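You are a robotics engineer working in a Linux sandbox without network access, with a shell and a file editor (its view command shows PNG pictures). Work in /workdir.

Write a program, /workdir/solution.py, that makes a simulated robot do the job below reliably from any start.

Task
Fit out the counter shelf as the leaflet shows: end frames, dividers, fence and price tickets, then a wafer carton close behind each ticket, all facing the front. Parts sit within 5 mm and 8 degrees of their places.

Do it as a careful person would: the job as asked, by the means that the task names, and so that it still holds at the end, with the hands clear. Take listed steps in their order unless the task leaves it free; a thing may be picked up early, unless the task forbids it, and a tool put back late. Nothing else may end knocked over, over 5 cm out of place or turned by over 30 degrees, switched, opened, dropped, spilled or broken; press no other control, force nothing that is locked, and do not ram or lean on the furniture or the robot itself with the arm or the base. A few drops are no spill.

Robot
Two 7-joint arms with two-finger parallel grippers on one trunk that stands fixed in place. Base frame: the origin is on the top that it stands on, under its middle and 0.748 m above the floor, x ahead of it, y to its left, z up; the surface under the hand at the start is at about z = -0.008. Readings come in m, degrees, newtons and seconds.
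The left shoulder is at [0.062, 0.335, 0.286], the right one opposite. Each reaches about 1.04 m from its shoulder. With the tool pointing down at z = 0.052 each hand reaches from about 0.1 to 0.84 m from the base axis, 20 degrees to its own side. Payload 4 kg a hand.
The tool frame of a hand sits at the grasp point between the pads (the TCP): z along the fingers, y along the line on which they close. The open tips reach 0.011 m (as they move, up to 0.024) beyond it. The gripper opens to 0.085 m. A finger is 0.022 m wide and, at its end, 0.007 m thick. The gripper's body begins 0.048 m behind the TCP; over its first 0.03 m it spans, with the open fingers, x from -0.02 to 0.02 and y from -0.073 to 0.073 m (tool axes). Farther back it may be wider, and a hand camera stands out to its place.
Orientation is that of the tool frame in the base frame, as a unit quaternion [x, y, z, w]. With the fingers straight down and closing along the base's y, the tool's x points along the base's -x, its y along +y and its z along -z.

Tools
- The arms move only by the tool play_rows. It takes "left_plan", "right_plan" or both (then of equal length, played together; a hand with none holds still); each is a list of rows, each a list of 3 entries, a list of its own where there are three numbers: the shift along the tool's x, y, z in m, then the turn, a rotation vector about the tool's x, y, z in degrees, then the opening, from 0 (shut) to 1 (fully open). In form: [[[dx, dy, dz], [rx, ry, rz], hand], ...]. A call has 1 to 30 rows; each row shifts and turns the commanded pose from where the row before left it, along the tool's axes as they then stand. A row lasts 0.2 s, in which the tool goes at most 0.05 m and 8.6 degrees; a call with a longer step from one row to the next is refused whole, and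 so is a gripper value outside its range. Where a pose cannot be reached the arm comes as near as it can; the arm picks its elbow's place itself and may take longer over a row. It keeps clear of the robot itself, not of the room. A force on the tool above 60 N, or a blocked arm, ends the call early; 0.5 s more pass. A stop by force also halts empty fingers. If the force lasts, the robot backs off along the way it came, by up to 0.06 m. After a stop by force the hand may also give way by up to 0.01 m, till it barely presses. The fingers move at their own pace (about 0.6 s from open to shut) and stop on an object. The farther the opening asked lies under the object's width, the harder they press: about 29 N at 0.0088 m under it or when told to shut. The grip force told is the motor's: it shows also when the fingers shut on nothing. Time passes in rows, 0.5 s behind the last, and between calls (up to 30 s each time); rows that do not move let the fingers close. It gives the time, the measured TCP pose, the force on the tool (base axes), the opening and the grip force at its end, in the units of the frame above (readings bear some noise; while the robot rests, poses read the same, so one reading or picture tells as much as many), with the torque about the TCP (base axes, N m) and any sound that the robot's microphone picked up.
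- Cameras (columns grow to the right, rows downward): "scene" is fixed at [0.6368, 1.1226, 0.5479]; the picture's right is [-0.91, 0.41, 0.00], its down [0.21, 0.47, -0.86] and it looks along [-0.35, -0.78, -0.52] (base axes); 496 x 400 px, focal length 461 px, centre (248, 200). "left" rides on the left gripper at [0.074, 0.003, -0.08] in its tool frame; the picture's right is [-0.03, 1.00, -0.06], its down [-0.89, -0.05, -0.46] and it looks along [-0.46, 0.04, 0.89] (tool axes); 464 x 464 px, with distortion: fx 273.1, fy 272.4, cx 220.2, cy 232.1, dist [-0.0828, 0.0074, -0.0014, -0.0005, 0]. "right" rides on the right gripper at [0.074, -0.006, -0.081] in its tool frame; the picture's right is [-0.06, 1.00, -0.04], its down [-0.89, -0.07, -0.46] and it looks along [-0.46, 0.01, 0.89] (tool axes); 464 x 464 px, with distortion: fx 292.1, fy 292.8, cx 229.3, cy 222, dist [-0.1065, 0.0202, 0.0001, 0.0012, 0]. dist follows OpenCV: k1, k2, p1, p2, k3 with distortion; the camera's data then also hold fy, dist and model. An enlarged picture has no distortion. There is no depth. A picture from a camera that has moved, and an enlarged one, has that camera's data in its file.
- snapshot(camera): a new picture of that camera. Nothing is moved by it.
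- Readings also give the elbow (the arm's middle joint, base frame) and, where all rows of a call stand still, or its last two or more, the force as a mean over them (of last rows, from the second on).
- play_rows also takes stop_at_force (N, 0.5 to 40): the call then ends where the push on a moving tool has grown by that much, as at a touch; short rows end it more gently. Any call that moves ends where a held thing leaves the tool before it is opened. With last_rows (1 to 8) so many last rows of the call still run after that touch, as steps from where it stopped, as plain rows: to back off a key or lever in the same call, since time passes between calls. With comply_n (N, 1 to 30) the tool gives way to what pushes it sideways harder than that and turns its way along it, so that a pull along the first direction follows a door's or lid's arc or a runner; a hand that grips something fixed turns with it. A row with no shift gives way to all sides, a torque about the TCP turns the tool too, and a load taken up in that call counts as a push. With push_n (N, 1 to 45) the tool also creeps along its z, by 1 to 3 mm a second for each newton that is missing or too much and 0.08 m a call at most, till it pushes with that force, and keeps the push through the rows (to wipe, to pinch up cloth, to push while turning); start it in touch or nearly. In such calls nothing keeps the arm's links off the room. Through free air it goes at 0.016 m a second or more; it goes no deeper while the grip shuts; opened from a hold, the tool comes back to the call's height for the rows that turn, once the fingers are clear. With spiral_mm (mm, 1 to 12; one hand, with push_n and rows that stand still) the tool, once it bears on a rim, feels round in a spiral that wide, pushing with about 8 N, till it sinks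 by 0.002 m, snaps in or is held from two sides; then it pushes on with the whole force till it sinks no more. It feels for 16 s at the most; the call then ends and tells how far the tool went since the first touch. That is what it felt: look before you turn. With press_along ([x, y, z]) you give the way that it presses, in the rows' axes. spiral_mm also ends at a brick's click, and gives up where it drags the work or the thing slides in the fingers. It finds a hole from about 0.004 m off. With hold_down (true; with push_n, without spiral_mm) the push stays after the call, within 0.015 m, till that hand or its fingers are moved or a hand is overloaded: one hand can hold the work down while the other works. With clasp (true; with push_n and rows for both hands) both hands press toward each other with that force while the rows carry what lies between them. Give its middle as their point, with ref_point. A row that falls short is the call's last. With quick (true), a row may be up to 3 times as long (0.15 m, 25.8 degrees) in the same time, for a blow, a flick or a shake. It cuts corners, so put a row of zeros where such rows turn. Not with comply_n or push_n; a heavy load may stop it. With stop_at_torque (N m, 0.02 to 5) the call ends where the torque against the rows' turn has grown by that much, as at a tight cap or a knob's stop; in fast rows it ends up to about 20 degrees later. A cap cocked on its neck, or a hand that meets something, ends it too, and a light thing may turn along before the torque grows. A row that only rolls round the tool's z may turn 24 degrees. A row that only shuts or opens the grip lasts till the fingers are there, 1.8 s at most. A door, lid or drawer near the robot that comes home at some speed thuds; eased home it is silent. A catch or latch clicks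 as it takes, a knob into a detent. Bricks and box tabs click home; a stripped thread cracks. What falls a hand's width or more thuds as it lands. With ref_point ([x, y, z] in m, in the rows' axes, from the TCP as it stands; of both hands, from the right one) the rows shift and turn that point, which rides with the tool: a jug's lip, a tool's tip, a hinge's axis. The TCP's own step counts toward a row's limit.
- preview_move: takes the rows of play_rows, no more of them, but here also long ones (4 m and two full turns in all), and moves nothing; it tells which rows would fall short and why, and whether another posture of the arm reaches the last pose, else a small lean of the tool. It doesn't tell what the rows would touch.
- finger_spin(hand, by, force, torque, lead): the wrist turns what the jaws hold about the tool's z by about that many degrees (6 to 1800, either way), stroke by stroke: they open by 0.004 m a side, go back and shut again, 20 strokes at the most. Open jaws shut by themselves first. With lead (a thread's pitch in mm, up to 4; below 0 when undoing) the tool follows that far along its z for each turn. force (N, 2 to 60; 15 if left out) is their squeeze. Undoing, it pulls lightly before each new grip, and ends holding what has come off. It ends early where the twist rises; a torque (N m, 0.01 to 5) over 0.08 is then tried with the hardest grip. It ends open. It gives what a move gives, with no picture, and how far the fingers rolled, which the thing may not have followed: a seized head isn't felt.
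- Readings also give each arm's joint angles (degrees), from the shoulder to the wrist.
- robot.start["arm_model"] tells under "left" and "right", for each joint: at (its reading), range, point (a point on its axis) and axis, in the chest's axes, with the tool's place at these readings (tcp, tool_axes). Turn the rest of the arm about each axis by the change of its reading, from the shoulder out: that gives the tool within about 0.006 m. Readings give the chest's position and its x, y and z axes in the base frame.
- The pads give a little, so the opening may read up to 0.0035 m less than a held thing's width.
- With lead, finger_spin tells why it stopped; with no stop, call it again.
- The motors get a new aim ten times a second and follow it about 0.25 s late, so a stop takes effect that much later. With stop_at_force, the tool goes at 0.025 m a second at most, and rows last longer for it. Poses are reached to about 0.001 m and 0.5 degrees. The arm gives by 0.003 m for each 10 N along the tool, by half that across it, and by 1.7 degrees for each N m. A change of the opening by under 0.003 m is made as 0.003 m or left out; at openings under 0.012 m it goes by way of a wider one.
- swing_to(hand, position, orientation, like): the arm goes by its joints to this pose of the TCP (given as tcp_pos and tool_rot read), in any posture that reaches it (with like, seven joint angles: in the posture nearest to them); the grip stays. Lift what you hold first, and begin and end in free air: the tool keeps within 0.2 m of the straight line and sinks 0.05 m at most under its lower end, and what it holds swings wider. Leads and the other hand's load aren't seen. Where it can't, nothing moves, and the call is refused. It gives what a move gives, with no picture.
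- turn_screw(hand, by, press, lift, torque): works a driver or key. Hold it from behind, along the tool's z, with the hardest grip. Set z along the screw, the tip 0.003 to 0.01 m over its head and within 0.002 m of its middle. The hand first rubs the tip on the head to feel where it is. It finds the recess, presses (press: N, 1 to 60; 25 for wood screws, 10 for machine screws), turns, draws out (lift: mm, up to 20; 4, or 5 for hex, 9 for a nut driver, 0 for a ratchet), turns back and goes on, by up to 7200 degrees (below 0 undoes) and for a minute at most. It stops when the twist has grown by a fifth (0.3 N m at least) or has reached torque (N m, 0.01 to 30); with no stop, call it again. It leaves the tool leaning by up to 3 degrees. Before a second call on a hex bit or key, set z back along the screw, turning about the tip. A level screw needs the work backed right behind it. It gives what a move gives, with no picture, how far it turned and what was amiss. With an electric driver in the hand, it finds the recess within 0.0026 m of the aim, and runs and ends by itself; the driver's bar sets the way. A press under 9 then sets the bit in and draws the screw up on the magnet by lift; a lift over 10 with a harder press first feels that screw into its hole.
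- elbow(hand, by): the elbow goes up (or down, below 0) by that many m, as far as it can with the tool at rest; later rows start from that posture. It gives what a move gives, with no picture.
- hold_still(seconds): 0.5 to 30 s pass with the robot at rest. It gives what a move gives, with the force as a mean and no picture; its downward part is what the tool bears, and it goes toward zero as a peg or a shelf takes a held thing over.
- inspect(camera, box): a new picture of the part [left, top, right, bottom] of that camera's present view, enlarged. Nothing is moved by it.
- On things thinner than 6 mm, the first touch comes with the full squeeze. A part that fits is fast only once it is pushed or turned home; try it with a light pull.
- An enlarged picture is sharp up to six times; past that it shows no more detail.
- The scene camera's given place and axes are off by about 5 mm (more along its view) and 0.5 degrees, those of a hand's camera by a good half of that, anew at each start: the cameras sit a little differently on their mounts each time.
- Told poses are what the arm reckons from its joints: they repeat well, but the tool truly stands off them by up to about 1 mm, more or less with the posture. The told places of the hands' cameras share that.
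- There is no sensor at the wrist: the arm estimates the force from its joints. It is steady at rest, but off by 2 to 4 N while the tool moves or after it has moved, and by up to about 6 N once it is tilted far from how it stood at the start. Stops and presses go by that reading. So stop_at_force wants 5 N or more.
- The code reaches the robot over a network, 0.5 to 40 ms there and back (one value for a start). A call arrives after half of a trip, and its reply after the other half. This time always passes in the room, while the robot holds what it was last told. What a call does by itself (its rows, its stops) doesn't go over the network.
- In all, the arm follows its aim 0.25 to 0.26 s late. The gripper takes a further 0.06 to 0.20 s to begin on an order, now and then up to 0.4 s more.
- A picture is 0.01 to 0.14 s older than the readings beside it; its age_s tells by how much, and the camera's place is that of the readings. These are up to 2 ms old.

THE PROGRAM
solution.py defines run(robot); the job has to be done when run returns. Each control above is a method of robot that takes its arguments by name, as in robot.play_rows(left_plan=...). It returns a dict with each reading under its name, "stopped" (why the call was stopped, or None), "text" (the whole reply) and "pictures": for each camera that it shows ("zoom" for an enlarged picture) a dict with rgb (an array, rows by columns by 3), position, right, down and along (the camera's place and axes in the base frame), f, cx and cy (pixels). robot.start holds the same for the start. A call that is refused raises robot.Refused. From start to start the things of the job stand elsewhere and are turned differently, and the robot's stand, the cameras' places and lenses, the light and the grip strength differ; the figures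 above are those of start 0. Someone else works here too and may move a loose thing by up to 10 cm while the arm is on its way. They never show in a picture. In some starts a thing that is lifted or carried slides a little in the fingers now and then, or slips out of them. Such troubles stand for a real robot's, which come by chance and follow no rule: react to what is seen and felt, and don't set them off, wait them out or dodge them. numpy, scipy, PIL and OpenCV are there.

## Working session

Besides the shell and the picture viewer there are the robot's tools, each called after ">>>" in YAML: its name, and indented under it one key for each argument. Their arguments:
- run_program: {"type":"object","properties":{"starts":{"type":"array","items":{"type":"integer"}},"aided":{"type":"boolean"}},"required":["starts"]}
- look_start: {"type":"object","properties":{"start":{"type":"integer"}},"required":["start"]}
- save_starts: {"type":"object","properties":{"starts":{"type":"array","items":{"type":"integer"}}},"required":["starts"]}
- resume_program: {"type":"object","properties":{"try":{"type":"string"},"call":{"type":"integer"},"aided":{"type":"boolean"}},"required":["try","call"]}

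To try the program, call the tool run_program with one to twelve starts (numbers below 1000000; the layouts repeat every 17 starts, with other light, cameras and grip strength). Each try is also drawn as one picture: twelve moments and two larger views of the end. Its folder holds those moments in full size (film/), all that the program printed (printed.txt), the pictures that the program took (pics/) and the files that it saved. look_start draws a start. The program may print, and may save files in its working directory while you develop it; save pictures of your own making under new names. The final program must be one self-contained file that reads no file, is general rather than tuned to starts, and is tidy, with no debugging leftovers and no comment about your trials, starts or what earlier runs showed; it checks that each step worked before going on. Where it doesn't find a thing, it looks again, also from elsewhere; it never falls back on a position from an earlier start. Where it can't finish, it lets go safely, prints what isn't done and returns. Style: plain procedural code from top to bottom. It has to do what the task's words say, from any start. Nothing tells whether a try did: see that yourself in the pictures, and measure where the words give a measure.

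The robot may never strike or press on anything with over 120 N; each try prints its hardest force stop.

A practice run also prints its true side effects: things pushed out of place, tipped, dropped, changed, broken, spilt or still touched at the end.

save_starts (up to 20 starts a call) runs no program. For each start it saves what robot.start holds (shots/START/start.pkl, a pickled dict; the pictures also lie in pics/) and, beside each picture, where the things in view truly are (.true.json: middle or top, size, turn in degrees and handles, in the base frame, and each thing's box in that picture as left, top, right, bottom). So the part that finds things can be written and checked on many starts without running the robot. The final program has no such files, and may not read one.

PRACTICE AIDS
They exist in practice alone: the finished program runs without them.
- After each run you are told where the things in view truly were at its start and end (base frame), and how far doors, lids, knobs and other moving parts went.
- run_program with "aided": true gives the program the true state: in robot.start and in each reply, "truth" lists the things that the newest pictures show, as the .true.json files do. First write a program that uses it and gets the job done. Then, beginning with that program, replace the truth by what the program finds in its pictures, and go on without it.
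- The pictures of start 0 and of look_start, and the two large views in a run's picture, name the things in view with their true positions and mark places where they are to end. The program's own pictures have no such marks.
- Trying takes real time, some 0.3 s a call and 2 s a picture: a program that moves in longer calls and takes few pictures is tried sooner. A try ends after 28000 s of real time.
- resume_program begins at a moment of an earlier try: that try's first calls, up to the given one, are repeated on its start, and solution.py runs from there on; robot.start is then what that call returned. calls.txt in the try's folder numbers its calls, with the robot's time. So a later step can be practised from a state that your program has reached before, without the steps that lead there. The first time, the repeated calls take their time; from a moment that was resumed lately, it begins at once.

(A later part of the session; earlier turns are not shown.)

```bash
cd /workdir; cat src/p3_vision.py
```

```text
# ---------------------------------------------------------------- pictures

def view_from(picture, hand):
    told = np.eye(4)
    told[:3] = np.column_stack([picture[key] for key in ("right", "down", "along", "position")])
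    return {"rgb": picture["rgb"], "hand": hand, "told": told, "maps": {},
            "focal": np.array([picture["f"], picture.get("fy", picture["f"])]),
            "centre": np.array([picture["cx"], picture["cy"]]) - 0.5,
            "dist": picture.get("dist"),
            "hands": [(tool_pose(h), grip_width(h)) for h in HANDS],
            "other arm": arm_solids(OTHER[hand])}


def camera_pose(view):
    return view["told"] @ world["mount error"][view["hand"]]


def project(view, points):
    """Pixel places (column, row) of points given in the base frame."""
    local = carry(inverse(camera_pose(view)), points)
    flat = local[..., :2] / np.maximum(local[..., 2:], 1e-3)
    if view["dist"] is not None:
        k1, k2, p1, p2, k3 = view["dist"]
        x, y = np.moveaxis(np.clip(flat, -1.6, 1.6), -1, 0)
        r2 = np.minimum(x * x + y * y, 2.5)
        flat = flat * (1 + r2 * (k1 + r2 * (k2 + r2 * k3)))[..., None] + np.stack(
            [2 * p1 * x * y + p2 * (r2 + 2 * x * x), 2 * p2 * x * y + p1 * (r2 + 2 * y * y)], -1)
    return flat * view["focal"] + view["centre"]


def lens_at(hand, pose):
    """What is needed to project into this hand's camera with the tool at this pose."""
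    return dict(world["lens"][hand], told=pose @ world["mount"][hand])


def look(hand, points=None):
    """A picture from this hand's camera, enlarged round the points if there are any."""
    if points is not None:
        side = world["lens"][hand]["rgb"].shape[0]
        pixels = np.clip(project(lens_at(hand, tool_pose(hand)), points), 0, side)
        half = max(np.ptp(pixels, axis=0).max() / 2 + 14, side / 12)
        if half < 0.42 * side:
            middle = np.clip((pixels.min(0) + pixels.max(0)) / 2, half, side - half)
            box = [int(round(v)) for v in (*(middle - half), *(middle + half))]
            return view_from(world["robot"].inspect(camera=hand, box=box)["pictures"]["zoom"], hand)
    return view_from(world["robot"].snapshot(camera=hand)["pictures"][hand], hand)


def sample(image, pixels):
    return map_coordinates(image, [pixels[..., 1], pixels[..., 0]], order=1, mode="nearest")


def hidden_by_hands(view):
    mask = np.zeros(view["rgb"].shape[:2], np.uint8)
    for pose, opening in view["hands"]:
        for prism in hand_prisms(opening):
            points = carry(pose, prism.reshape(-1, 3))
            if carry(inverse(camera_pose(view)), points)[:, 2].min() > 0.004:
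                pixels = np.round(np.clip(project(view, points), -2e4, 2e4) * 8).astype(np.int32)
                cv2.fillConvexPoly(mask, cv2.convexHull(pixels), 1, shift=3)
    mask = cv2.dilate(mask, np.ones((3, 3), np.uint8), iterations=5)
    mask[:2] = mask[-2:] = mask[:, :2] = mask[:, -2:] = 1
    return mask


def picture_map(view, name):
    """One figure for each pixel: whether a hand hides it, how bright or dark it is, or how like a colour."""
    if name not in view["maps"]:
        r, g, b = np.moveaxis(view["rgb"] / world["cast"][view["hand"]], -1, 0)
        if name == "hidden":
            image = hidden_by_hands(view)
        elif name == "bright":
            image = (r + g + b) / 3
        elif name == "dark":
            image = -0.5 * np.log(np.maximum(np.maximum(r, g), b) + 15)
        else:
            excess = {"red": r - g - np.abs(g - b) / 2, "yellow": np.minimum(r, g) - b,
                      "green": 1.4 * (g - np.maximum(r, b)), "purple": 1.3 * (np.minimum(b, 1.5 * r) - g)}[name]
            image = np.maximum(excess / 150, 0)
        view["maps"][name] = image.astype(np.float32)
    return view["maps"][name]


def flatten(view, name, middle, half, step):
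    """A map of the picture laid onto the level square round middle; columns along x, rows along y."""
    ticks = np.arange(-round(half / step), round(half / step) + 1) * step
    x, y = np.meshgrid(ticks, ticks)
    points = np.stack([x, y, 0 * x], -1) + middle
    return sample(picture_map(view, name), project(view, points)), points


def looked_at(view, height):
    """Where the middle of the picture's free part meets a level plane."""
    camera = camera_pose(view)
    ray = camera[:3, :3] @ np.r_[(np.array([0.5, 0.4]) * view["rgb"].shape[0] - view["centre"]) / view["focal"], 1]
    return camera[:3, 3] + ray * (height - camera[2, 3]) / ray[2]


# ---------------------------------------------------------------- finding the shelf

def rim_likeness(image, step):
    """How much each place of a flattened picture looks like the bright rim of a socket."""
    inner, outer = world["scale"] * RIM_INNER, world["scale"] * RIM_OUTER
    ticks = np.arange(-round(0.009 / step), round(0.009 / step) + 1) * step
    radius = np.hypot(*np.meshgrid(ticks, ticks))
    disc = (radius < outer + 0.002).astype(np.float32)
    disc /= disc.sum()
    rim = np.clip((radius - inner) / 0.001 + 0.5, 0, 1) * np.clip((outer - radius) / 0.001 + 0.5, 0, 1)
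    rim -= (rim * disc).sum()
    spread = cv2.filter2D(image ** 2, -1, disc) - cv2.filter2D(image, -1, disc) ** 2
    return cv2.filter2D(image, -1, rim * disc) / np.sqrt((np.abs(spread) + 9) * (rim ** 2 * disc).sum())


def guess_shelf(views, least):
    """Pose and scale of the shelf from the pattern of at least so many of its sockets, or None."""
    height, rims = world["counter"] + SOCKETS[0, 2] * world["scale"], np.zeros(0, complex)
    for view in views:
        image, points = flatten(view, "bright", looked_at(view, height), 0.36, 0.001)
        likeness = rim_likeness(image, 0.001)
        peaks = (likeness == maximum_filter(likeness, 11)) & (likeness > 0.35)
        new = (points[peaks] @ (1, 1j, 0))[np.argsort(-likeness[peaks])[:10 + 50 // len(views)]]
        rims = np.r_[rims, new[np.abs(new[:, None] - rims).min(1, initial=1) > 0.005]]
    pattern = SOCKETS @ (1, 1j, 0)
    most, best = least - 1, None
    for a, b in itertools.permutations(rims, 2):
        factor = (b - a) / (pattern[2] - pattern[0])
        if 0.82 < abs(factor) < 1.18:
            for first in (0, 1, 2, 5, 6, 7):
                gaps = np.abs((a + factor * (pattern - pattern[first]))[:, None] - rims)
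                hit = gaps.min(1) < 0.005
                if hit.sum() > most and hit[10:].any():
                    most, best = hit.sum(), np.polyfit(pattern[hit], rims[gaps.argmin(1)[hit]], 1)
    if best is None:
        return None
    factor, origin = best
    return shift(origin.real, origin.imag, world["counter"]) @ turn("z", np.angle(factor, deg=True)), abs(factor)


def find_rims(view, search):
    """The numbers and pixel places of the sockets seen within search of where they should be."""
    angles = np.linspace(0, 2 * np.pi, 48, endpoint=False)
    spokes = np.column_stack([np.cos(angles), np.sin(angles), 0 * angles])
    numbers, pixels = [], []
    for number, middle in enumerate(carry(world["shelf"], world["scale"] * SOCKETS)):
        if sample(picture_map(view, "hidden"), project(view, middle + 0.008 * spokes)).any():
            continue
        image, points = flatten(view, "bright", middle, search + 0.009, 0.0003)
        likeness = rim_likeness(image, 0.0003)[30:-30, 30:-30]
        if likeness.max() < 0.55:
            continue
        points = points[30:-30, 30:-30].reshape(-1, 3)
        middle = points[np.argmax(likeness.ravel() - 8 * length(points - middle))]
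        offset = 0
        for radius, sign in ((RIM_INNER, 1), (RIM_OUTER, -1)):
            radii = radius * world["scale"] + np.linspace(-0.001, 0.001, 41)
            profiles = sample(picture_map(view, "bright"), project(view, middle + radii[:, None, None] * spokes))
            slopes = sign * gaussian_filter1d(profiles, 5, axis=0, order=1, mode="nearest")
            offset = offset + radii[slopes.argmax(0)] @ spokes / len(spokes)
        numbers.append(number)
        pixels.append(project(view, middle + offset))
    return np.array(numbers, int), np.reshape(pixels, (-1, 2))


def rim_misses(view, numbers, pixels, shelf):
    """About how far, in millimetres, the sighted sockets lie from those of a shelf at this pose."""
    points = carry(shelf, world["scale"] * SOCKETS[numbers])
    return (300 * (project(view, points) - pixels) / view["focal"]).ravel()


def calibrate(hand, views, measure_kit):
    """Fit the camera's seat on its mount together with the shelf's pose. Returns the mean miss in mm.

    The arm's own error at each picture is fitted as well, and held small.
    """
    stiffness = np.r_[[20] * 3, [12] * 3, [0] * 5 if measure_kit else [50, 50, 120, 30, 1e4],
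                      np.tile([170] * 3 + [50] * 3, len(views))]
    for search in (0.021, 0.008, 0.003):
        sightings = [(view, *find_rims(view, search)) for view in views]
        if sum(len(numbers) >= 4 for _, numbers, _ in sightings) < 4:
            return np.inf
        shelf, scale = world["shelf"], world["scale"]

        def misses(x):
            world["mount error"][hand] = nudge(x)
            world["shelf"] = shelf @ nudge([*x[6:9], 0, 0, x[9]])
            world["scale"] = scale + x[10]
            return np.concatenate([stiffness * x] + [
                rim_misses(*sighting, world["shelf"] @ nudge(arm_error))
                for sighting, arm_error in zip(sightings, x[11:].reshape(-1, 6))])

        best = least_squares(misses, np.zeros(len(stiffness)), loss="soft_l1", f_scale=0.2, x_scale=1e-3).x
        miss = np.abs(misses(best)).mean()
    return miss


def shelf_is_gone(views):
    """Whether the shelf's sockets fail to show where they should be in plain view."""
    ring = RIM_OUTER * np.array([turn("z", angle)[:3, 0] for angle in range(0, 360, 30)])
    rims = carry(world["shelf"], world["scale"] * (SOCKETS[:, None] + ring)).reshape(-1, 3)
    due = 0
    for view in views:
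        covered = screened(camera_pose(view)[:3, 3], rims, np.vstack([scenery(), view["other arm"]]))
        covered |= sample(picture_map(view, "hidden"), project(view, rims)) > 0
        due += (covered.reshape(len(SOCKETS), -1).mean(1) < 0.3).sum()
    return sum(len(find_rims(view, 0.003)[0]) for view in views) < (due - 2) / 8


def shelf_drift(views):
    """The level shift and turn that brings the shelf to where its sockets are seen, or None if too few are."""
    sightings = [(view, *find_rims(view, 0.005)) for view in views]
    if len({number for _, numbers, _ in sightings for number in numbers}) < 4:
        return None

    def misses(x):
        shelf = world["shelf"] @ nudge([x[0], x[1], 0, 0, 0, x[2]])
        return np.concatenate([x * (30, 30, 20)] + [rim_misses(*sighting, shelf) for sighting in sightings])

    x, y, angle = least_squares(misses, np.zeros(3), loss="soft_l1", f_scale=0.3, x_scale=1e-3).x
    return nudge([x, y, 0, 0, 0, angle])


# ---------------------------------------------------------------- finding the parts

def face_edges(kind, normal):
    """The four edges of a box's face, each as a row of points in the part's frame."""
    box = corners(size_of(kind))
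    face = box[(box - box.mean(0)) @ normal > 0][[0, 1, 3, 2]]
    return [np.linspace(a + 0.001 * unit(b - a), b + 0.001 * unit(a - b), 6 + int(length(a - b) / 0.003))
            for a, b in zip(face, np.roll(face, 1, 0))]


def outline(kind, eye, up):
    """Points of a part's outline as seen from the eye, and the outward direction at each; all in its frame.

    Of a box, the upper face stands out by its light, and faces seen at a flat angle lose their colour.
    """
    points, outward = [np.zeros((0, 3))], [np.zeros((0, 3))]
    if kind in BARS:
        for a, b, radius in wires_of(kind):
            spine = beads(a, b, max(length(b - a) / 27, 0.004 if radius > 0.0013 else 0.008))
            across = unit(np.cross(b - a, spine - eye))
            for side in (across, -across):
                free = ~screened(eye, spine + (radius + 0.001) * side, part_body(kind)[0], beyond=1)
                points.append((spine + radius * side)[free])
                outward.append(side[free])
    else:
        for normal in np.vstack([np.eye(3), -np.eye(3)]):
            edges = face_edges(kind, normal)
            middle, upper = np.vstack(edges).mean(0), normal @ up == np.abs(up).max()
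            for edge in edges if normal @ unit(eye - middle) > (0.1 if upper else 0.45) else []:
                across = unit(np.cross(edge[-1] - edge[0], edge - eye))
                across *= np.sign(((edge - middle) * across).sum(1))[:, None]
                free = upper | ~screened(eye, edge + 0.0001 * across, part_body(kind)[0], beyond=1)
                points.append(edge[free])
                outward.append(across[free])
    return np.vstack(points), np.vstack(outward)


def edge_profiles(part, pose, view, solids, offsets):
    """The visible outline in the base frame, how much like the part's edge the picture is at these
    offsets across it, and the share of the outline that is visible."""
    eye = camera_pose(view)[:3, 3]
    points, outward = outline(part["kind"], carry(inverse(pose), eye), pose[2, :3])
    points, outward = carry(pose, points), outward @ pose[:3, :3].T
    seen = sample(picture_map(view, "hidden"), project(view, points)) == 0
    seen &= ~screened(eye, points, np.vstack([solids, view["other arm"]]))
    points, outward = points[seen], outward[seen]
    pixels = project(view, points[:, None] + outward[:, None] * offsets[:, None])
    blur = max(0.7 * length(pose[:3, 3] - eye) / view["focal"][0], 0.0003) / (offsets[1] - offsets[0])
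    profiles = sample(picture_map(view, part["colour"]), pixels)
    drop = np.maximum(-3 * blur * gaussian_filter1d(profiles, blur, axis=1, order=1, mode="nearest"), 0)
    likeness = drop / (drop + 0.1)
    likeness[sample(picture_map(view, "hidden"), pixels) > 0] = 0.15
    return points, outward, likeness, seen.sum() / max(len(seen), 1)


def polish(part, pose, views, leeway, pivot=None, rounds=5):
    """Fit a part's outline to the pictures. The leeway is three shifts and three turns in the pivot's axes.

    Returns the pose, the share of the visible outline that lies on an edge, and the share that is visible.
    """
    pivot = middle_of(part["kind"], pose) if pivot is None else pivot
    leeway = np.r_[leeway[:3], np.radians(leeway[3:])] + 1e-9
    solids = scenery(without=part)
    step, moved = 0.0002, np.zeros(6)
    offsets = step * np.arange(-110, 111)
    for spread in (*0.5 ** np.arange(rounds), 0):
        now = pivot @ nudge(moved)
        sights = [edge_profiles(part, now @ inverse(pivot) @ pose, view, solids, offsets) for view in views]
        points, outward, likeness = (np.vstack([sight[i] for sight in sights]) for i in range(3))
        if len(points) < 12:
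            return pose, 0.0, 0.0
        outward = outward @ now[:3, :3]
        levers = np.hstack([outward, np.cross(carry(inverse(now), points), outward)]) / step
        starts = np.arange(len(points)) * len(offsets)
        best = np.zeros(6)
        for width in spread * 0.6 ** np.arange(5 if spread else 0):
            slack = 0.25 * width * length(levers * leeway).mean()
            widened = gaussian_filter1d(maximum_filter1d(likeness, 1 + 2 * int(slack), axis=1), 0.5 + slack, axis=1)
            trials = best + width * leeway * np.vstack([np.zeros(6), chance.normal(size=(600, 6))])
            places = np.clip(trials @ levers.T + len(offsets) / 2, 0, len(offsets) - 1).astype(int)
            scores = widened.ravel()[places + starts].mean(1) - 0.002 * (((moved + trials) / leeway) ** 2).sum(1)
            best = trials[scores.argmax()]
        moved += best
    on_edge = likeness[:, np.abs(offsets) < 0.0007].max(1) > 0.4
    return now @ inverse(pivot) @ pose, on_edge.mean(), np.mean([sight[3] for sight in sights])


def fit_standing(part, pose, views):
    """Polish the pose of a part that stands on the floor of its seat, where a thin one may lean a little."""
    twist = 0.15 / size_of(part["kind"])[0]
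    if part["kind"] != "carton":
        return polish(part, pose, views, (0.003, 0.002, 0.001, 3, twist / 4, twist), pivot=pose @ shift(z=0.01), rounds=4)
    return polish(part, stood_up(part, pose), views, (0.003, 0.003, 0.0005, 0, 0, twist), rounds=4)


def fit_lying(part, pose, views):
    """Polish the pose of a part that lies flat on the side that is now most nearly down."""
    middle = middle_of(part["kind"], pose)
    axis = max(np.vstack([middle[:3, :3].T, -middle[:3, :3].T]), key=lambda each: each[2])
    pivot = shift(*middle[:3, 3])
    level = about(pivot, nudge([0, 0, 0, *unit(np.cross(axis, UP)) * np.arccos(min(axis[2], 1))]))
    return polish(part, level @ pose, views, (0.003, 0.003, 0.003, 0, 0, 0.15 / max(size_of(part["kind"]))), pivot, rounds=4)


def traces(view, colour, level):
    """The pixels that may lie on a wire, or on the edge of a face of this colour."""
    image = cv2.GaussianBlur(picture_map(view, colour), (0, 0), 0.7)
    patch = cv2.getStructuringElement(cv2.MORPH_ELLIPSE, (1 + 2 * int(view["focal"][0] / 45),) * 2)
    cross = cv2.getStructuringElement(cv2.MORPH_CROSS, (3, 3))
    if colour == "dark":
        return cv2.dilate(cv2.morphologyEx(image, cv2.MORPH_TOPHAT, patch), cross) > level
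    return cv2.morphologyEx(image, cv2.MORPH_GRADIENT, np.ones((3, 3), np.uint8)) > level


def carve(part, views, middle, heights, level):
    """The points of free space round middle that lie on such traces in most of the pictures."""
    pitch = 0.0025
    ticks = np.arange(-0.24, 0.24, pitch)
    layer = np.stack(np.meshgrid(ticks + middle[0], ticks + middle[1], [world["counter"]]), -1).reshape(-1, 3)
    verdicts = [np.where(picture_map(view, "hidden") > 0, 0, 2.0 * traces(view, part["colour"], level) - 1)
                for view in views]
    solids, cloud = scenery(without=part), []
    for height in np.arange(*heights, pitch):
        points, hits, misses = layer + height * UP, np.zeros(len(layer)), np.zeros(len(layer))
        for view, verdict in zip(views, verdicts):
            columns, rows = np.clip(project(view, points) + 0.5, 0, len(verdict) - 1).astype(int).T
            hits, misses = hits + (verdict[rows, columns] > 0), misses + (verdict[rows, columns] < 0)
            alive = misses <= len(views) // (5 if part["kind"] in BARS else 3)
            points, hits, misses = points[alive], hits[alive], misses[alive]
        points = points[hits >= 3 + (misses > 0)]
        cloud.append(points[distances(points, solids).min(0) > 0.0025])
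    return np.vstack(cloud)


def nestle(kind, model, cloud, upright):
    """Different poses of the part at which these of its points lie within the cloud, the best first."""
    tree, count = cKDTree(cloud), 1000
    model = model[chance.choice(len(model), 48, replace=False)] - size_of(kind)[2] / 2 * UP
    turns = Rotation.from_quat(chance.normal(size=(count, 4)) * ((0, 0, 1, 1) if upright else 1)).as_matrix()
    middles = cloud[chance.integers(len(cloud), size=count)] - turns @ model.mean(0)
    if upright:
        middles[:, 2] = world["counter"] + SUPPLY_FLOOR + size_of(kind)[2] / 2
    free = np.array([1, 1, 0 if upright else 1])
    for radius in np.geomspace(0.03, 0.004, 16):
        points = model @ turns.transpose(0, 2, 1) + middles[:, None]
        misses, nearest = tree.query(points, eps=0.3, distance_upper_bound=3 * radius)
        weights = (1e-9 + 1 / (1 + (misses / radius) ** 2))[..., None]
        weights /= weights.sum(1, keepdims=True)
        targets = points + (cloud[nearest % len(cloud)] - points) * free
        source, target = (weights * points).sum(1), (weights * targets).sum(1)
        overlap = ((targets - target[:, None]) * weights * free).transpose(0, 2, 1) @ ((points - source[:, None]) * free)
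        left, _, right = np.linalg.svd(overlap + np.diag(1.0 - free) + 1e-7 * np.eye(3))
        left[:, :, 2] *= np.linalg.det(left @ right)[:, None]
        turns = left @ right @ turns
        middles = (left @ right @ (middles - source)[..., None])[..., 0] + target
    underside = (kind not in BARS) & (turns[:, 2] @ model.mean(0) < 0)
    poses, taken = [], []
    for i in np.argsort(np.clip(misses, 0.002, 0.006).mean(1) + underside)[:300]:
        if all(other.query(points[i])[0].max() > 0.008 for other in taken):
            pose = shift(*middles[i])
            pose[:3, :3] = turns[i]
            poses.append(pose @ shift(z=-size_of(kind)[2] / 2))
            taken.append(cKDTree(carry(poses[-1], part_body(kind)[1])))
    return poses


def detect(part, views, middle, upright):
    """The pose of a part somewhere round middle, or None. Upright means as it stands in the supply."""
    kind, heights = part["kind"], (0.002, 0.2)
    leeway = (0.004, 0.004, 0.001, 3, 0.3, 4) if upright else (0.005, 0.005, 0.005, 8, 6, 6)
    if kind == "fence":
        leeway = (*leeway[:4], leeway[4] / 3, leeway[5] / 3)
    if kind in BARS:
        models = [part_body(kind)[1]]
    elif upright:
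        models, heights = [np.vstack(face_edges(kind, UP))], SUPPLY_FLOOR + size_of(kind)[2] + np.array([-0.002, 0.003])
    else:
        models = [np.vstack(face_edges(kind, normal)) for normal in np.eye(3)[kind == "ticket":]]
    best, found = 0.0, None
    for level in (0.17, 0.12, 0.24, 0.08):
        cloud = carve(part, views, middle, heights, level)
        for model in models if len(cloud) > 30 else []:
            for pose in nestle(kind, model, cloud, upright)[:5]:
                pose, match, seen = polish(part, pose, views, leeway, rounds=3)
                body = carry(pose, part_body(kind)[1])
                inside = (distances(body, scenery(without=part)) < 0.001).any(0)
                inside |= (distances(body, other_parts(part)) < 0.004).any(0) & (kind in BARS)
                score = match * min(1, 0.6 + seen) - inside.mean()
                if score > best:
                    best, found = score, pose
        if best > 0.8:
            break
    return found if best > 0.6 else None


def print_misfit(part, pose, views):
    """How badly the bands of print on a box at this pose agree with the pictures."""
    heights = np.linspace(0.07, 0.93, 44)
    x, z = np.meshgrid(np.linspace(-0.41, 0.41, 50), heights)
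    solids, misfit = scenery(without=part), 0.0
    for side, view in itertools.product((-1, 1), views):
        points = carry(pose, np.stack([x, 0 * x + side / 2, z], -1) * size_of(part["kind"]))
        eye, pixels = camera_pose(view)[:3, 3], project(view, points)
        covered = screened(eye, points.reshape(-1, 3), np.vstack([solids, view["other arm"]])).reshape(x.shape)
        seen = maximum_filter1d((covered + sample(picture_map(view, "hidden"), pixels)).max(1), 7) == 0
        face = np.log(15 + np.dstack([sample(view["rgb"][..., i] * 1.0, pixels) for i in range(3)]))
        fine, coarse = (cv2.GaussianBlur(face, (0, 0), sigmaX=sigma, sigmaY=1.2) for sigma in (1, 5))
        busy = np.clip(np.log2(length(fine - coarse).mean(1) / 0.025 + 1e-6) / 3, 0, 1)
        tone = fine.mean((1, 2))
        light = np.clip((tone - gaussian_filter1d(tone * seen, 6) / gaussian_filter1d(seen + 1e-6, 6)) / 0.1, -1, 1)
        busy_print, light_print = (np.interp(10 * heights, range(1, 10), row) for row in PRINTS[part["kind"], side])
        facing = side * pose[:3, 1] @ unit(eye - points.mean((0, 1)))
        misfit += np.clip(2.5 * facing - 0.4, 0, 1) * (seen * ((busy - busy_print) ** 2 + (light - light_print) ** 2 / 3)).mean()
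    return misfit
```

```bash
cd /workdir; cat src/p5_grasps.py
```

```text
# ---------------------------------------------------------------- choosing grasps and routes

def wire_handles(kind):
    """Where a wire part can be taken: the spot, the way in, the closing direction, the width, the depth and the bother.

    A handle without depth is a pinch with the finger tips, on one wire or across two, for a part that lies flat.
    """
    size, (along, across, _) = size_of(kind), np.eye(3)
    balance = 0.63 * size[2] * UP
    bars = sorted((a[2], radius) for a, b, radius in wires_of(kind) if a[2] == b[2])
    for x in (0, -0.018, 0.018, -0.034, 0.034) + ((-0.06, 0.06, -0.1, 0.1) if kind == "fence" else ()):
        yield x * along + size[2] * UP, -UP, across, size[1], 0.028, abs(x) / 0.04
    yield bars[0][0] * UP, UP, across, 2 * bars[0][1], 0.026, 3
    for side in (-1, 1) if kind != "fence" else ():
        yield balance + side * size[0] / 2 * along, -side * along, across, size[1], 0.026, 3
    for (a, b, radius), roll in itertools.product(wires_of(kind), (-30, 0, 30, 150, 180, 210)):
        way = Rotation.from_rotvec(np.radians(roll) * unit(b - a)).apply(across)
        for spot in beads(a, b, 0.018)[1:-1] if radius > 0.0013 else []:
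            bother = 5 + length(spot - balance) / 0.02 + (roll % 180 != 0)
            yield spot, way, np.cross(way, unit(b - a)), 2 * radius, 0.0, bother
    for (lower, upper), side in itertools.product(itertools.combinations(bars, 2), (-1, 1)):
        low, high = lower[0] - lower[1], upper[0] + upper[1]
        for x in (0, -0.012, 0.012, -0.024, 0.024) if high - low < 0.07 else ():
            spot = x * along + (low + high) / 2 * UP
            yield spot, side * across, UP, high - low, 0.0, 2 + length(spot - balance) / 0.012


def box_handles(kind):
    """The same for a ticket or a carton."""
    size, axes = size_of(kind), np.eye(3)
    for across, inward, along in itertools.permutations(range(3)):
        if size[across] > 0.07 or size[along] < 0.01:
            continue
        spare = size[along] / 2 - 0.016
        depths = {"ticket": ([0.017, 0.013], [0.0]), "carton": ([0.028, 0.02], [0.022, 0.014])}[kind][inward == 1]
        for side, share, depth in itertools.product((-1, 1), (0, -0.5, 0.5, -1, 1) if spare > 0.005 else (0,), depths):
            spot = size[2] / 2 * UP + side * size[inward] / 2 * axes[inward] + share * spare * axes[along]
            bother = 1.5 * (across != 1) + 0.5 * abs(share) + 0.6 * (depth < depths[0])
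            yield spot, -side * axes[inward], axes[across], size[across], depth, bother


@functools.lru_cache(maxsize=None)
def grasps_of(kind):
    """All grasps of a part; the poses of the tool and of the handle are given in the part's frame."""
    size, grasps = size_of(kind), []
    for spot, way, closing, width, depth, bother in (wire_handles if kind in BARS else box_handles)(kind):
        margin = {"ticket": 0.013, "carton": 0.018}.get(kind, 0.02) if depth and closing[1] else 0.008
        opening = round(min(width + margin, FULL_OPENING), 3)
        pitches = (0, -10, 10, -20, 20, -28, 28, -36, 36, -45, 45) if depth else (0, -13, 13, -26, 26)
        for side, pitch in itertools.product((-1, 1), pitches):
            handle = shift(*spot)
            handle[:3, :3] = np.column_stack([np.cross(side * closing, way), side * closing, way])
            tips = handle @ turn("y", pitch) @ shift(z=depth)
            tool = tips @ shift(z=-tip_reach(width))
            overhang = np.abs(tips[:3, 3] - size[2] / 2 * UP) - np.maximum(size / 2 - 0.008, 0.014)
            deepest = tool @ shift(z=0 if depth else PINCH_DEPTH)
            room = distances(carry(inverse(deepest), part_body(kind)[1]), hand_body(opening)[0]).min()
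            if room > 0.001 and (not depth or overhang.max() < 0):
                more_bother = abs(pitch) / (60 if depth else 6) + max(0.004 - room, 0) / 0.002
                grasps.append({"tool": tool, "handle": handle, "width": width, "depth": depth, "opening": opening,
                               "number": len(grasps), "bother": bother + more_bother})
    return grasps


def stand_off(tool, grasp):
    """Where the hand stops before it goes in for a grasp."""
    return tool @ shift(z=-grasp["depth"] - 0.04)


@functools.lru_cache(maxsize=None)
def rest_of_robot(hand):
    """What this arm keeps clear of by itself: the pole, and the other arm's column, shoulder and parked upper arm."""
    other = OTHER[hand]
    elbow = posture(other, hand_pose(*PARKING[other]))[0]
    return solids_of([rod(*POLE, 0.005), column(other, 0.062), rod(SHOULDER[other], elbow, 0.048)])


def crampedness(room, least, ample):
    return 3 * max(ample - room, 0) / (ample - least) if room > least else np.inf


def failures_at(part, hand, tool):
    """How often this hand has failed with the part at about this pose of the tool."""
    return sum(hand == other and np.abs((inverse(tool) @ failed - np.eye(4)) * (1, 1, 1, 15)).max() < 0.2
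               for other, failed in part["failures"])


def awkwardness(part, pose, grasps, giver=None, least_room=0.002):
    """How awkward each grasp (columns) is for each hand (rows) with the part at this pose; infinite if impossible."""
    solids, behind = scenery(without=part), back_room()
    if giver:
        solids = np.vstack([solids, arm_solids(giver)])
    table = np.full((len(HANDS), len(grasps)), np.inf)
    for grasp, costs in zip(grasps, table.T):
        tool = pose @ grasp["tool"]
        slant = np.degrees(np.arccos(np.clip(-tool[2, 2], -1, 1)))
        if slant > (75 if giver else 55):
            continue
        points = hand_body(grasp["opening"])[1]
        poses = (tool, stand_off(tool, grasp), shift(z=0 if giver else 0.13) @ tool)
        for row, hand in enumerate(HANDS):
            arms = [posture(hand, each) for each in poses] if hand != giver else [None]
            if not all(arms) or np.ptp([twist for _, twist in arms]) > 60:
                continue
            room = min(elbow_room(poses[i], arms[i][0], points, rest_of_robot(hand)) for i in (0, 2))
            stretch = max(abs(length(wrist_of(each) - SHOULDER[hand]) - 0.485) for each in poses)
            costs[row] = (crampedness(room, 0.012, 0.04) + crampedness(0.24 - stretch, 0, 0.03) / 2
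                          + max(abs(arms[0][1]) - 110, 0) / 40 + slant / 40 + 2 * failures_at(part, hand, tool))
        if np.isfinite(costs).any():
            tool = tool @ shift(z=0 if grasp["depth"] else -0.0015)
            points, shut = carry(tool, points), carry(tool, hand_body(round(grasp["width"] + 0.002, 3))[1][::3])
            swept = [points, shut, points[::2] - 0.02 * tool[:3, 2]]
            swept += [] if giver else [points[i::3] + 0.015 * (1 + i) * UP for i in range(3)]
            costs += crampedness(gap(np.vstack(swept), solids), least_room, 0.008) + 3 * (gap(points[::5], behind) < 0)
    return table


def goal_poses(part):
    """The poses at which the part is in its place, or out of the way if it has to wait for its turn."""
    place = world["shelf"] @ part["place"]
    if part["waiting"]:
        fallen = [middle_of(other["kind"], other["pose"]) for other in world["parts"]
                  if other is not part and not other["lost"] and not stands_upright(other["pose"])]
        return [pose for pose in stations(part) if abs((inverse(place) @ pose)[0, 3]) > 0.03
                and all(length((pose - each)[:2, 3]) > 0.08 for each in fallen)]
    return [place @ turn("z", yaw) for yaw in ((0, 180) if part["kind"] in BARS else (0,))]


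def stations(part):
    """Free places on the shelf where the part can be stood, to be taken again in another way."""
    family = [other for other in world["parts"] if SIZE[other["kind"]][:2] == SIZE[part["kind"]][:2]]
    places = [world["shelf"] @ other["place"] @ scaled(y=0.065 * (part["kind"] == "carton")) for other in family]
    return [place @ turn("z", yaw) for place in places for yaw in (0, 180)
            if all(other is part or other["lost"] or length((other["pose"] - place)[:3, 3]) > 0.05 for other in family)]


def routes(part):
    """Poses to set the part down at, the bother from each of them to its goal, and the least bother by hand and grasp."""
    goals, stops, grasps = goal_poses(part), [] if part["waiting"] else stations(part), grasps_of(part["kind"])
    if not goals:
        raise Trouble("there is no room for it")
    tables = np.array([awkwardness(part, pose, grasps) for pose in goals + stops])
    rest_of_way = np.array([0] * len(goals) + [np.inf] * len(stops))[:, None, None]
    for _ in range(3):
        onward = (tables + rest_of_way).min(0) + [grasp["bother"] for grasp in grasps]
        rest_of_way = np.minimum(rest_of_way, EXTRA_CARRY + (tables + onward).min((1, 2), keepdims=True))
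    return goals + stops, rest_of_way.ravel(), (tables + rest_of_way).min(0)


def meeting_pose(part, grasps):
    """A pose in the air at which each hand can hold the part by its grasp, or None."""
    left, right = (grasps[hand]["tool"] for hand in HANDS)
    points = {hand: carry(grasps[hand]["tool"], hand_body(grasps[hand]["opening"])[1]) for hand in HANDS}
    if not (-0.6 < left[:3, 2] @ right[:3, 2] < 0.5
            and gap(points["right"], hand_body(grasps["left"]["opening"])[0] @ inverse(left)) > 0.007):
        return None
    across, down = unit((right - left)[:3, 2]), unit((right + left)[:3, 2])
    frame = np.eye(4)
    frame[:3, :3] = np.cross(down, across), across, -down
    body = np.vstack([*points.values(), part_body(part["kind"])[1]])[::3]
    solids = np.vstack([scenery(without=part), back_room()])
    spots = carry(world["shelf"], [(x, 0.05, z) for x in (-0.16, -0.05, 0.06, 0.17) for z in (0.21, 0.29)])
    for spot in sorted(spots, key=lambda spot: length(spot - pose_of(part)[:3, 3])):
        for yaw in (-30, -15, -45, 0):
            pose = shift(*spot) @ turn("z", yaw) @ frame @ shift(z=-size_of(part["kind"])[2] / 2)
            arms = [posture(hand, pose @ grasps[hand]["tool"] @ shift(z=z)) for hand in HANDS for z in (0.02, -0.08)]
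            failed = any(failures_at(part, hand, pose @ grasps[hand]["tool"]) for hand in HANDS)
            if all(arm and abs(arm[1]) < 150 for arm in arms) and not failed and gap(carry(pose, body), solids) > 0.025:
                return pose
    return None


def exchange(part, hand, grasp, onward, times=2):
    """A pose at which to offer the part to the other hand so that it can get to its place, or None."""
    other = OTHER[hand]
    costs = onward[HANDS.index(other)]
    firm = [each for each in grasps_of(part["kind"]) if each["depth"] and abs(each["tool"][:3, 2] @ grasp["tool"][:3, 2]) < 0.6]
    firm.sort(key=lambda each: each["bother"] + min(costs[each["number"]], 20))
    for next_grasp in firm[:20] + firm[20::5]:
        arrives = np.isfinite(costs[next_grasp["number"]])
        pose = meeting_pose(part, {hand: grasp, other: next_grasp}) if arrives or times > 1 else None
        if pose is not None and (arrives or exchange(part, other, next_grasp, onward, times - 1) is not None):
            return pose
    return None


def stands_upright(pose):
    return pose[2, 2] > 0.98


def ranked_grasps(part, onward, least_room):
    """Ways to take the part that lead to its goal, the best first: the bother, the hand and the grasp."""
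    grasps = grasps_of(part["kind"])
    costs = awkwardness(part, pose_of(part), grasps, part["hand"], least_room)
    costs += np.minimum(onward, HAND_OVER) + [grasp["bother"] for grasp in grasps]
    for row, number in zip(*np.unravel_index(np.argsort(costs, axis=None)[:24], costs.shape)):
        hand, grasp = HANDS[row], grasps[number]
        if np.isfinite(costs[row, number]):
            if np.isfinite(onward[row, number]) or exchange(part, hand, grasp, onward) is not None:
                yield costs[row, number], hand, grasp


def presses(part):
    """Ways to set the tips of the shut fingers on top of a part, given like grasps."""
    body = carry(part["pose"], part_body(part["kind"])[1])
    for heading, tilt in chance.uniform((0, -45), (360, 45), (1000, 2)):
        aim = 0.4 * body.mean(0) + 0.6 * chance.choice(body)
        spot = body[np.argmin(length((body - aim)[:, :2]) - body[:, 2] / 3)]
        tool = hand_pose(*spot, heading, tilt) @ shift(-0.011 * np.sign(tilt), 0, -tip_reach(0))
        yield {"tool": inverse(part["pose"]) @ tool, "width": 0.0, "opening": 0.0, "depth": 0.0,
               "bother": length((spot - body.mean(0))[:2]) / 0.015}


def ranked_drags(part):
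    """Ways to draw a part to where it is easier to pick up, the best first: the bother, hand, press and new pose."""
    pose, solids, drags = part["pose"], scenery(without=part), []
    pivot, body = shift(*middle_of(part["kind"], pose)[:3, 3]), part_body(part["kind"])[1]
    least_room = min(gap(carry(pose, body), solids) - 0.001, 0.001)
    foremost = min(carry(inverse(world["shelf"]), pivot[:3, 3])[1], -0.03)
    usable = [*itertools.islice((press for press in presses(part) if np.isfinite(awkwardness(part, pose, [press])).any()), 30)]
    for reach in np.linspace(0.09, 0.01, 600):
        change = chance.uniform(-1, 1, 6) * (reach, reach, 0, 0, 0, 0.04 / max(size_of(part["kind"])))
        poses = [about(pivot, nudge(share * change)) @ pose for share in np.linspace(0, 1, 7)]
        stays_on_top = carry(inverse(world["shelf"]), pivot[:3, 3] + change[:3])[1] > foremost
        if len(drags) < 25 and stays_on_top and gap(np.vstack([carry(each, body) for each in poses]), solids) > least_room:
            costs = np.max([awkwardness(part, each, usable) for each in poses[::2]], axis=0) + [press["bother"] for press in usable]
            if np.isfinite(costs).any():
                row, number = np.unravel_index(costs.argmin(), costs.shape)
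                picking = min(awkwardness(part, poses[-1], grasps_of(part["kind"])).min(), 12 - length(change[:3]) / 0.03)
                drags.append((costs.min() + 2 * picking, HANDS[row], usable[number], poses[-1]))
    return sorted(drags, key=lambda drag: drag[0])
```

```bash
cd /workdir; cat src/p4_motion.py; cat tmp/ed.py
```

```text
# ---------------------------------------------------------------- moving

def read(reply):
    world["readings"].update(reply)
    return reply


def tool_pose(hand):
    pose = shift(*world["readings"][hand + "_tcp_pos"])
    pose[:3, :3] = Rotation.from_quat(world["readings"][hand + "_tool_rot"]).as_matrix()
    return pose


def grip_width(hand):
    return float(np.clip(world["readings"][hand + "_grip_width"], 0, FULL_OPENING))


def grip_force(hand):
    return world["readings"][hand + "_grip_force"]


def held_by(hand):
    return next((part for part in world["parts"] if part["hand"] == hand), None)


def rest(seconds=0.5):
    read(world["robot"].hold_still(seconds=seconds))


def posture(hand, pose):
    """The elbow's place and the last joint's angle at this pose with the elbow up, or None if out of reach."""
    reach = wrist_of(pose) - SHOULDER[hand]
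    span = length(reach)
    if not 0.245 < span < 0.725 or length(reach[:2]) < 0.1 or unit(reach[:2])[0] < -0.8:
        return None
    pitch = np.degrees(np.arccos(reach[2] / span)
                       - np.arccos((UPPER_ARM ** 2 + span ** 2 - FOREARM ** 2) / (2 * UPPER_ARM * span)))
    bend = np.degrees(np.arccos((span ** 2 - UPPER_ARM ** 2 - FOREARM ** 2) / (2 * UPPER_ARM * FOREARM)))
    upper_arm = turn("z", np.degrees(np.arctan2(reach[1], reach[0]))) @ turn("y", pitch)
    wrist = (upper_arm @ turn("y", bend))[:3, :3].T @ pose[:3, :3]
    roll, flex, twist = np.degrees([np.arctan2(wrist[1, 2], wrist[0, 2]), np.arccos(np.clip(wrist[2, 2], -1, 1)),
                                    np.arctan2(wrist[2, 1], wrist[2, 0])])
    if pitch < -15 or abs(roll) > 120 or not 8 < flex < 112 or abs(twist) > 168:
        return None
    return SHOULDER[hand] + UPPER_ARM * upper_arm[:3, 2], twist


def bearing(hand, numbers):
    """The direction from the shoulder to the hand, seen from above."""
    offset = carry(hand_pose(*numbers), (0, 0, -WRIST_BEHIND_TCP / 2)) - SHOULDER[hand]
    return np.degrees(np.arctan2(offset[1], offset[0]))


def steps_through(hand, poses, step, swing=7.5):
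    """Poses a row apart from the present aim on, turning the way that the last joint allows."""
    here = hand_numbers(tool_pose(hand))
    twist = world["readings"][hand + "_joint angles"][6] * (1 if hand == "right" else -1)
    twist += wrapped(here[3] - bearing(hand, here) - twist)
    steps = []
    for pose in poses:
        there = hand_numbers(pose)
        sweep = wrapped(bearing(hand, there) - bearing(hand, here))
        change = wrapped(there[3] - here[3])
        if abs(change) + abs(sweep) > 25 and abs(twist + change - sweep) > 180:
            change -= 360 * np.sign(twist + change - sweep)
        twist += change - sweep
        there[3] = here[3] + change
        turning = np.hypot(abs(change) + abs(there[4] - here[4]), there[5] - here[5])
        count = int(np.ceil(max(length(there[:3] - here[:3]) / step, turning / swing, 1)))
        steps += [hand_pose(*numbers) for numbers in np.linspace(here, there, count + 1)[1:]]
        here = there
    return steps


def rows_for(hand, steps):
    moves = [inverse(a) @ b for a, b in zip([tool_pose(hand)] + steps, steps)]
    opening = float(np.clip(world["opening"][hand] / FULL_OPENING, 0, 1))
    return [[m[:3, 3].tolist(), rotation_vector(m).tolist(), opening] for m in moves]


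def in_reach(hand, poses):
    rows = rows_for(hand, steps_through(hand, poses, step=0.3, swing=50))
    try:
        return "fall short" not in world["robot"].preview_move(**{hand + "_plan": rows})["text"]
    except world["robot"].Refused:
        return False


def play(hand, poses, step=0.035, **options):
    """Lead the hand through the poses. Returns None, or why it did not get there.

    The elbow may sag toward the wall, and quickly so while the tool is slanted; it is lifted between the calls.
    """
    steps = steps_through(hand, poses, step)
    count = 30 if options or all(pose[2, 2] < -0.7 for pose in steps) else 2
    for first in range(0, len(steps), count):
        batch = steps[first:first + count]
        reply = read(world["robot"].play_rows(**{hand + "_plan": rows_for(hand, batch)}, **options))
        miss = inverse(batch[-1]) @ tool_pose(hand)
        if not options and distances(np.array([reply[hand + "_elbow"]]), back_room()).min() < 0.05:
            read(world["robot"].elbow(hand=hand, by=0.08))
        if reply["stopped"]:
            return reply["stopped"]
        if "out of reach" in reply["text"] and (length(miss[:3, 3]) > 0.003 or length(rotation_vector(miss)) > 1.5):
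            return "out of reach"
    return None


def move(hand, *poses, step=0.035):
    why = play(hand, poses, step)
    if why:
        raise Trouble(f"the {hand} hand did not arrive ({why})")


def feel_toward(hand, pose, force=7):
    """Go straight and slowly until something is touched. Returns how far short of the pose that was."""
    why = play(hand, [pose], step=0.004, stop_at_force=force)
    if why and "as was asked" not in why:
        raise Trouble(f"the {hand} hand was stopped ({why})")
    return length((pose - tool_pose(hand))[:3, 3]) if why else 0


def set_opening(hand, opening):
    opening = round(float(np.clip(opening, 0, FULL_OPENING)), 4)
    if opening != world["opening"][hand] or abs(opening - grip_width(hand)) > 0.002:
        world["opening"][hand] = opening
        play(hand, [tool_pose(hand)] * 2)


def load_points(hand):
    """Points all over the hand and what it holds, in the tool frame."""
    points, part = hand_body(round(grip_width(hand), 3))[1], held_by(hand)
    return np.vstack([points, carry(inverse(part["grasp"]), part_body(part["kind"])[1])]) if part else points


def arm_and_load(hand):
    """The solids of this arm, its column and what it holds, for the other arm to keep clear of."""
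    part = held_by(hand)
    load = [part_body(part["kind"])[0] @ inverse(pose_of(part))] if part else []
    return np.vstack([arm_solids(hand), solids_of([column(hand, 0.062)]), *load])


def elbow_room(pose, elbow, points, other_arm):
    """The gap between the other arm and a forearm with these points of its hand."""
    return min(distances(beads(elbow, wrist_of(pose), 0.03), other_arm).min() - 0.045, gap(carry(pose, points[::3]), other_arm))


def way_is_clear(hand, poses, solids, other_arm):
    """Check a way that goes straight up, across and straight down; near its ends it may pass things closely."""
    points, start = load_points(hand), tool_pose(hand)
    tight = min(0.001, *(gap(carry(pose, points), solids) - 0.001 for pose in (start, poses[-1])))
    all_solids, reached = np.vstack([solids, back_room()]), None
    for pose in steps_through(hand, poses, step=0.015):
        arm = posture(hand, pose)
        if reached and (arm is None or abs(arm[1] - reached[1]) > 60):
            return False
        reached = arm
        near_end = any(np.allclose(pose[:2], end[:2], atol=1e-5) for end in (start, poses[-1]))
        if gap(carry(pose, points), solids if near_end else all_solids) < (tight if near_end else 0.018):
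            return False
        from_ends = min(length((pose - end)[:3, 3] * (1, 1, 0.25)) for end in (start, poses[-1]))
        if arm and elbow_room(pose, arm[0], points, other_arm) < min(from_ends / 3 - 0.005, 0.03):
            return False
    return True


def possible_ways(hand, goal):
    """Ways up, across and down to the goal: the straight ones from low to high, then detours from short to long."""
    start = tool_pose(hand)
    ends = np.array([hand_numbers(start), hand_numbers(goal)])
    low, high = ends[:, 2].min(), max(*ends[:, 2], 0.38)

    def way(heights, hubs):
        up, down = (shift(z=max(height - pose[2, 3], 0)) @ pose for pose, height in zip((start, goal), heights))
        return [up, *hubs, down, goal]

    for height in np.arange(low, high + 0.02, 0.02):
        yield way((height, height), [])
    ends[:, 3] = [wrapped(end[3] - bearing(hand, end)) for end in ends]
    detours = []
    for count in (1, 2) * 250:
        hubs = []
        for share in np.sort(chance.random(count)):
            hub = ends[0] + share * (ends[1] - ends[0]) + chance.normal(size=6) * (0.11, 0.11, 0, 20, 5, 0)
            hub[2] = chance.uniform(low, high)
            hub[3] += bearing(hand, (*hub[:3], 0))
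            hubs.append(hand_pose(*hub))
        detours.append(way(chance.uniform(low, high, 2), hubs))
    yield from sorted((poses for poses in detours if all(posture(hand, pose) for pose in poses[1:])),
                      key=lambda poses: length(np.diff([start, *poses], axis=0)[:, :3, 3]).sum())


def way_to(hand, goal, onward=()):
    """A clear way to the goal from which the onward poses are in reach too, or None."""
    solids, other_arm = scenery(), arm_and_load(OTHER[hand])
    clear = (poses for poses in possible_ways(hand, goal) if way_is_clear(hand, poses, solids, other_arm))
    refused = []
    for poses in clear:
        if refused.count(len(poses)) < 2 or len(poses) > 3:
            if in_reach(hand, [*poses, *onward]):
                return poses
            refused.append(len(poses))
        if len(refused) > 15:
            break
    return None


def feel_upward(hand):
    """Go up a little by touch, if the hand is hemmed in."""
    if gap(carry(tool_pose(hand), load_points(hand)), scenery()) < 0.02:
        feel_toward(hand, shift(z=0.035) @ tool_pose(hand))


def travel(hand, goal, onward=()):
    """Go to the goal by a clear way, if need be from higher up or afresh from the parking place."""
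    way = way_to(hand, goal, onward)
    for get_free in (feel_upward, feel_upward, park):
        if not way:
            get_free(hand)
            way = way_to(hand, goal, onward)
    if not way:
        raise Trouble(f"the {hand} hand has no clear way")
    move(hand, *way)


def plumb(hand, height):
    """The tool's pose straight above or below, at this height over the counter or as near it as the arm reaches."""
    pose = tool_pose(hand)
    poses = beads(shift(z=world["counter"] + height - pose[2, 3]) @ pose, pose, 0.01)
    return next((each for each in poses if posture(hand, each)), pose)


def rise(hand, height=0.2):
    """Go straight up toward this height, as far as the robot's own body allows."""
    poses = beads(plumb(hand, height), tool_pose(hand), 0.02)
    highest = next((pose for pose in poses if pose[2, 3] > poses[-1][2, 3] + 0.003 and in_reach(hand, [pose])), None)
    if highest is not None:
        move(hand, highest, step=0.02)


def park(hand):
    """Take the hand out of the way and untwist its arm, whose elbow wanders as it works."""
    pose, other = hand_pose(*PARKING[hand]), OTHER[hand]
    if length((tool_pose(hand) - pose)[:3, 3]) > 0.015:
        way = way_to(hand, pose)
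        if way is None and not held_by(other):
            move(other, *way_to(other, hand_pose(*PARKING[other])) or [])
            way = way_to(hand, pose)
        if way is None:
            rise(hand, 0.34)
        else:
            move(hand, *way)
    twisted = np.abs(np.subtract(world["readings"][hand + "_joint angles"], PARKED_JOINTS[hand])).max() > 15
    if twisted and carry(tool_pose(hand), load_points(hand))[:, 2].min() > world["counter"] + 0.2:
        read(world["robot"].swing_to(hand=hand, position=pose[:3, 3].tolist(), like=PARKED_JOINTS[hand],
                                     orientation=Rotation.from_matrix(pose[:3, :3]).as_quat().tolist()))


def get_ready(hand):
    """Make way for this hand, and untwist its arm if the elbow has wandered far."""
    park(OTHER[hand])
    if abs(world["readings"][hand + "_joint angles"][2] - PARKED_JOINTS[hand][2]) > 40:
        park(hand)


# ---------------------------------------------------------------- choosing where to look from

@functools.lru_cache(maxsize=None)
def glances():
    """Ways to hold the camera: the hand's turn, the direction from the thing to the camera, and the bother."""
    table = []
    for heading, tilt, lean in itertools.product(range(0, 360, 30), range(-45, 31, 15), range(-30, 31, 15)):
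        pose = hand_pose(0, 0, 0, heading, tilt, lean)
        for bother, ray in ((0, (-0.24, 0, 0.97)), (0.4, (0, 0, 1)), (0.4, (-0.3, 0.35, 0.89)), (0.4, (-0.3, -0.35, 0.89))):
            table.append((pose, heading, -pose[:3, :3] @ ray, bother + np.hypot(tilt, lean) / 40))
    return [np.array(column) for column in zip(*table)]


def viewpoints(hand, points, directions, distance, heading, part):
    """Hand poses that show the points from about one of these directions, the best first."""
    turns, headings, toward, bother = glances()
    off = np.degrees(np.arccos(np.clip((toward @ unit(np.atleast_2d(directions)).T).max(1), -1, 1)))
    wanted, weight = (hand_numbers(tool_pose(hand))[3], 1 / 200) if heading is None else (heading, 1 / 10)
    costs = (bother + off / 8 + weight * np.abs(wrapped(headings - wanted)))[:, None] + [0, 0.6, 1.4, 2.4]
    solids, other_arm = np.vstack([scenery(without=part), arm_solids(OTHER[hand])]), arm_and_load(OTHER[hand])
    low = solids_of([brick((-2, 2), (-2, 2), (-1, world["counter"] + 0.17))])
    obstacles = np.vstack([solids, back_room(), low])
    own_solids, own_points = hand_body(round(grip_width(hand), 3))
    side, found = world["lens"][hand]["rgb"].shape[0], []
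    for i, j in zip(*np.unravel_index(np.argsort(costs, axis=None), costs.shape)):
        if len(found) > 5 and costs[i, j] > found[0][0]:
            break
        eye = points.mean(0) + toward[i] * distance * (1, 1.25, 1.5, 1.8)[j]
        pose = shift(*eye) @ turns[i] @ shift(*-world["mount"][hand][:3, 3])
        arm = posture(hand, pose)
        if arm and gap(carry(pose, own_points[::3]), obstacles) > 0.025 and elbow_room(pose, arm[0], own_points, other_arm) > 0.04:
            seen = (np.abs(project(lens_at(hand, pose), points) - side / 2) < 0.47 * side).all(1)
            seen &= ~screened(eye, points, np.vstack([solids, own_solids @ inverse(pose)]))
            found = sorted(found + [(costs[i, j] + 6 * (1 - seen.mean()), pose)], key=lambda entry: entry[0])
    return [pose for _, pose in found[:6]]


def look_at(hand, points, directions, distance, heading=None, part=None):
    """Bring the hand's camera to where it sees the points, and take a picture of them."""
    for pose in viewpoints(hand, points, directions, distance, heading, part):
        way = way_to(hand, pose)
        if way:
            move(hand, *way)
            rest()
            return look(hand, points)
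    raise Trouble(f"the {hand} camera has no view")


def from_above(azimuth, slant):
    """The direction that leans from straight up by slant, toward the azimuth."""
    return (turn("z", azimuth) @ turn("y", slant))[:3, 2]
import re,glob
def _f(n): return glob.glob(f'/workdir/src/p{n}_*.py')[0] if isinstance(n,int) else n
def rep(n,a,b,count=1):
    s=open(_f(n)).read(); assert a in s,('missing',n,a[:60]); assert count!=1 or s.count(a)==1,('many',n,a[:60]); open(_f(n),'w').write(s.replace(a,b))
def fun(n,name,new):
    s=open(_f(n)).read(); m=re.search(r'^(@.*\n)?def '+name+r'\(.*?(?=^\n\n(?:def |@|# --)|\Z)'.replace('.*?','[\\s\\S]*?'),s,re.M); assert m,name
    new=new.strip('\n')
    open(_f(n),'w').write(s[:m.start()]+new+'\n'+s[m.end():] if new else s[:m.start()-2]+s[m.end():])
```

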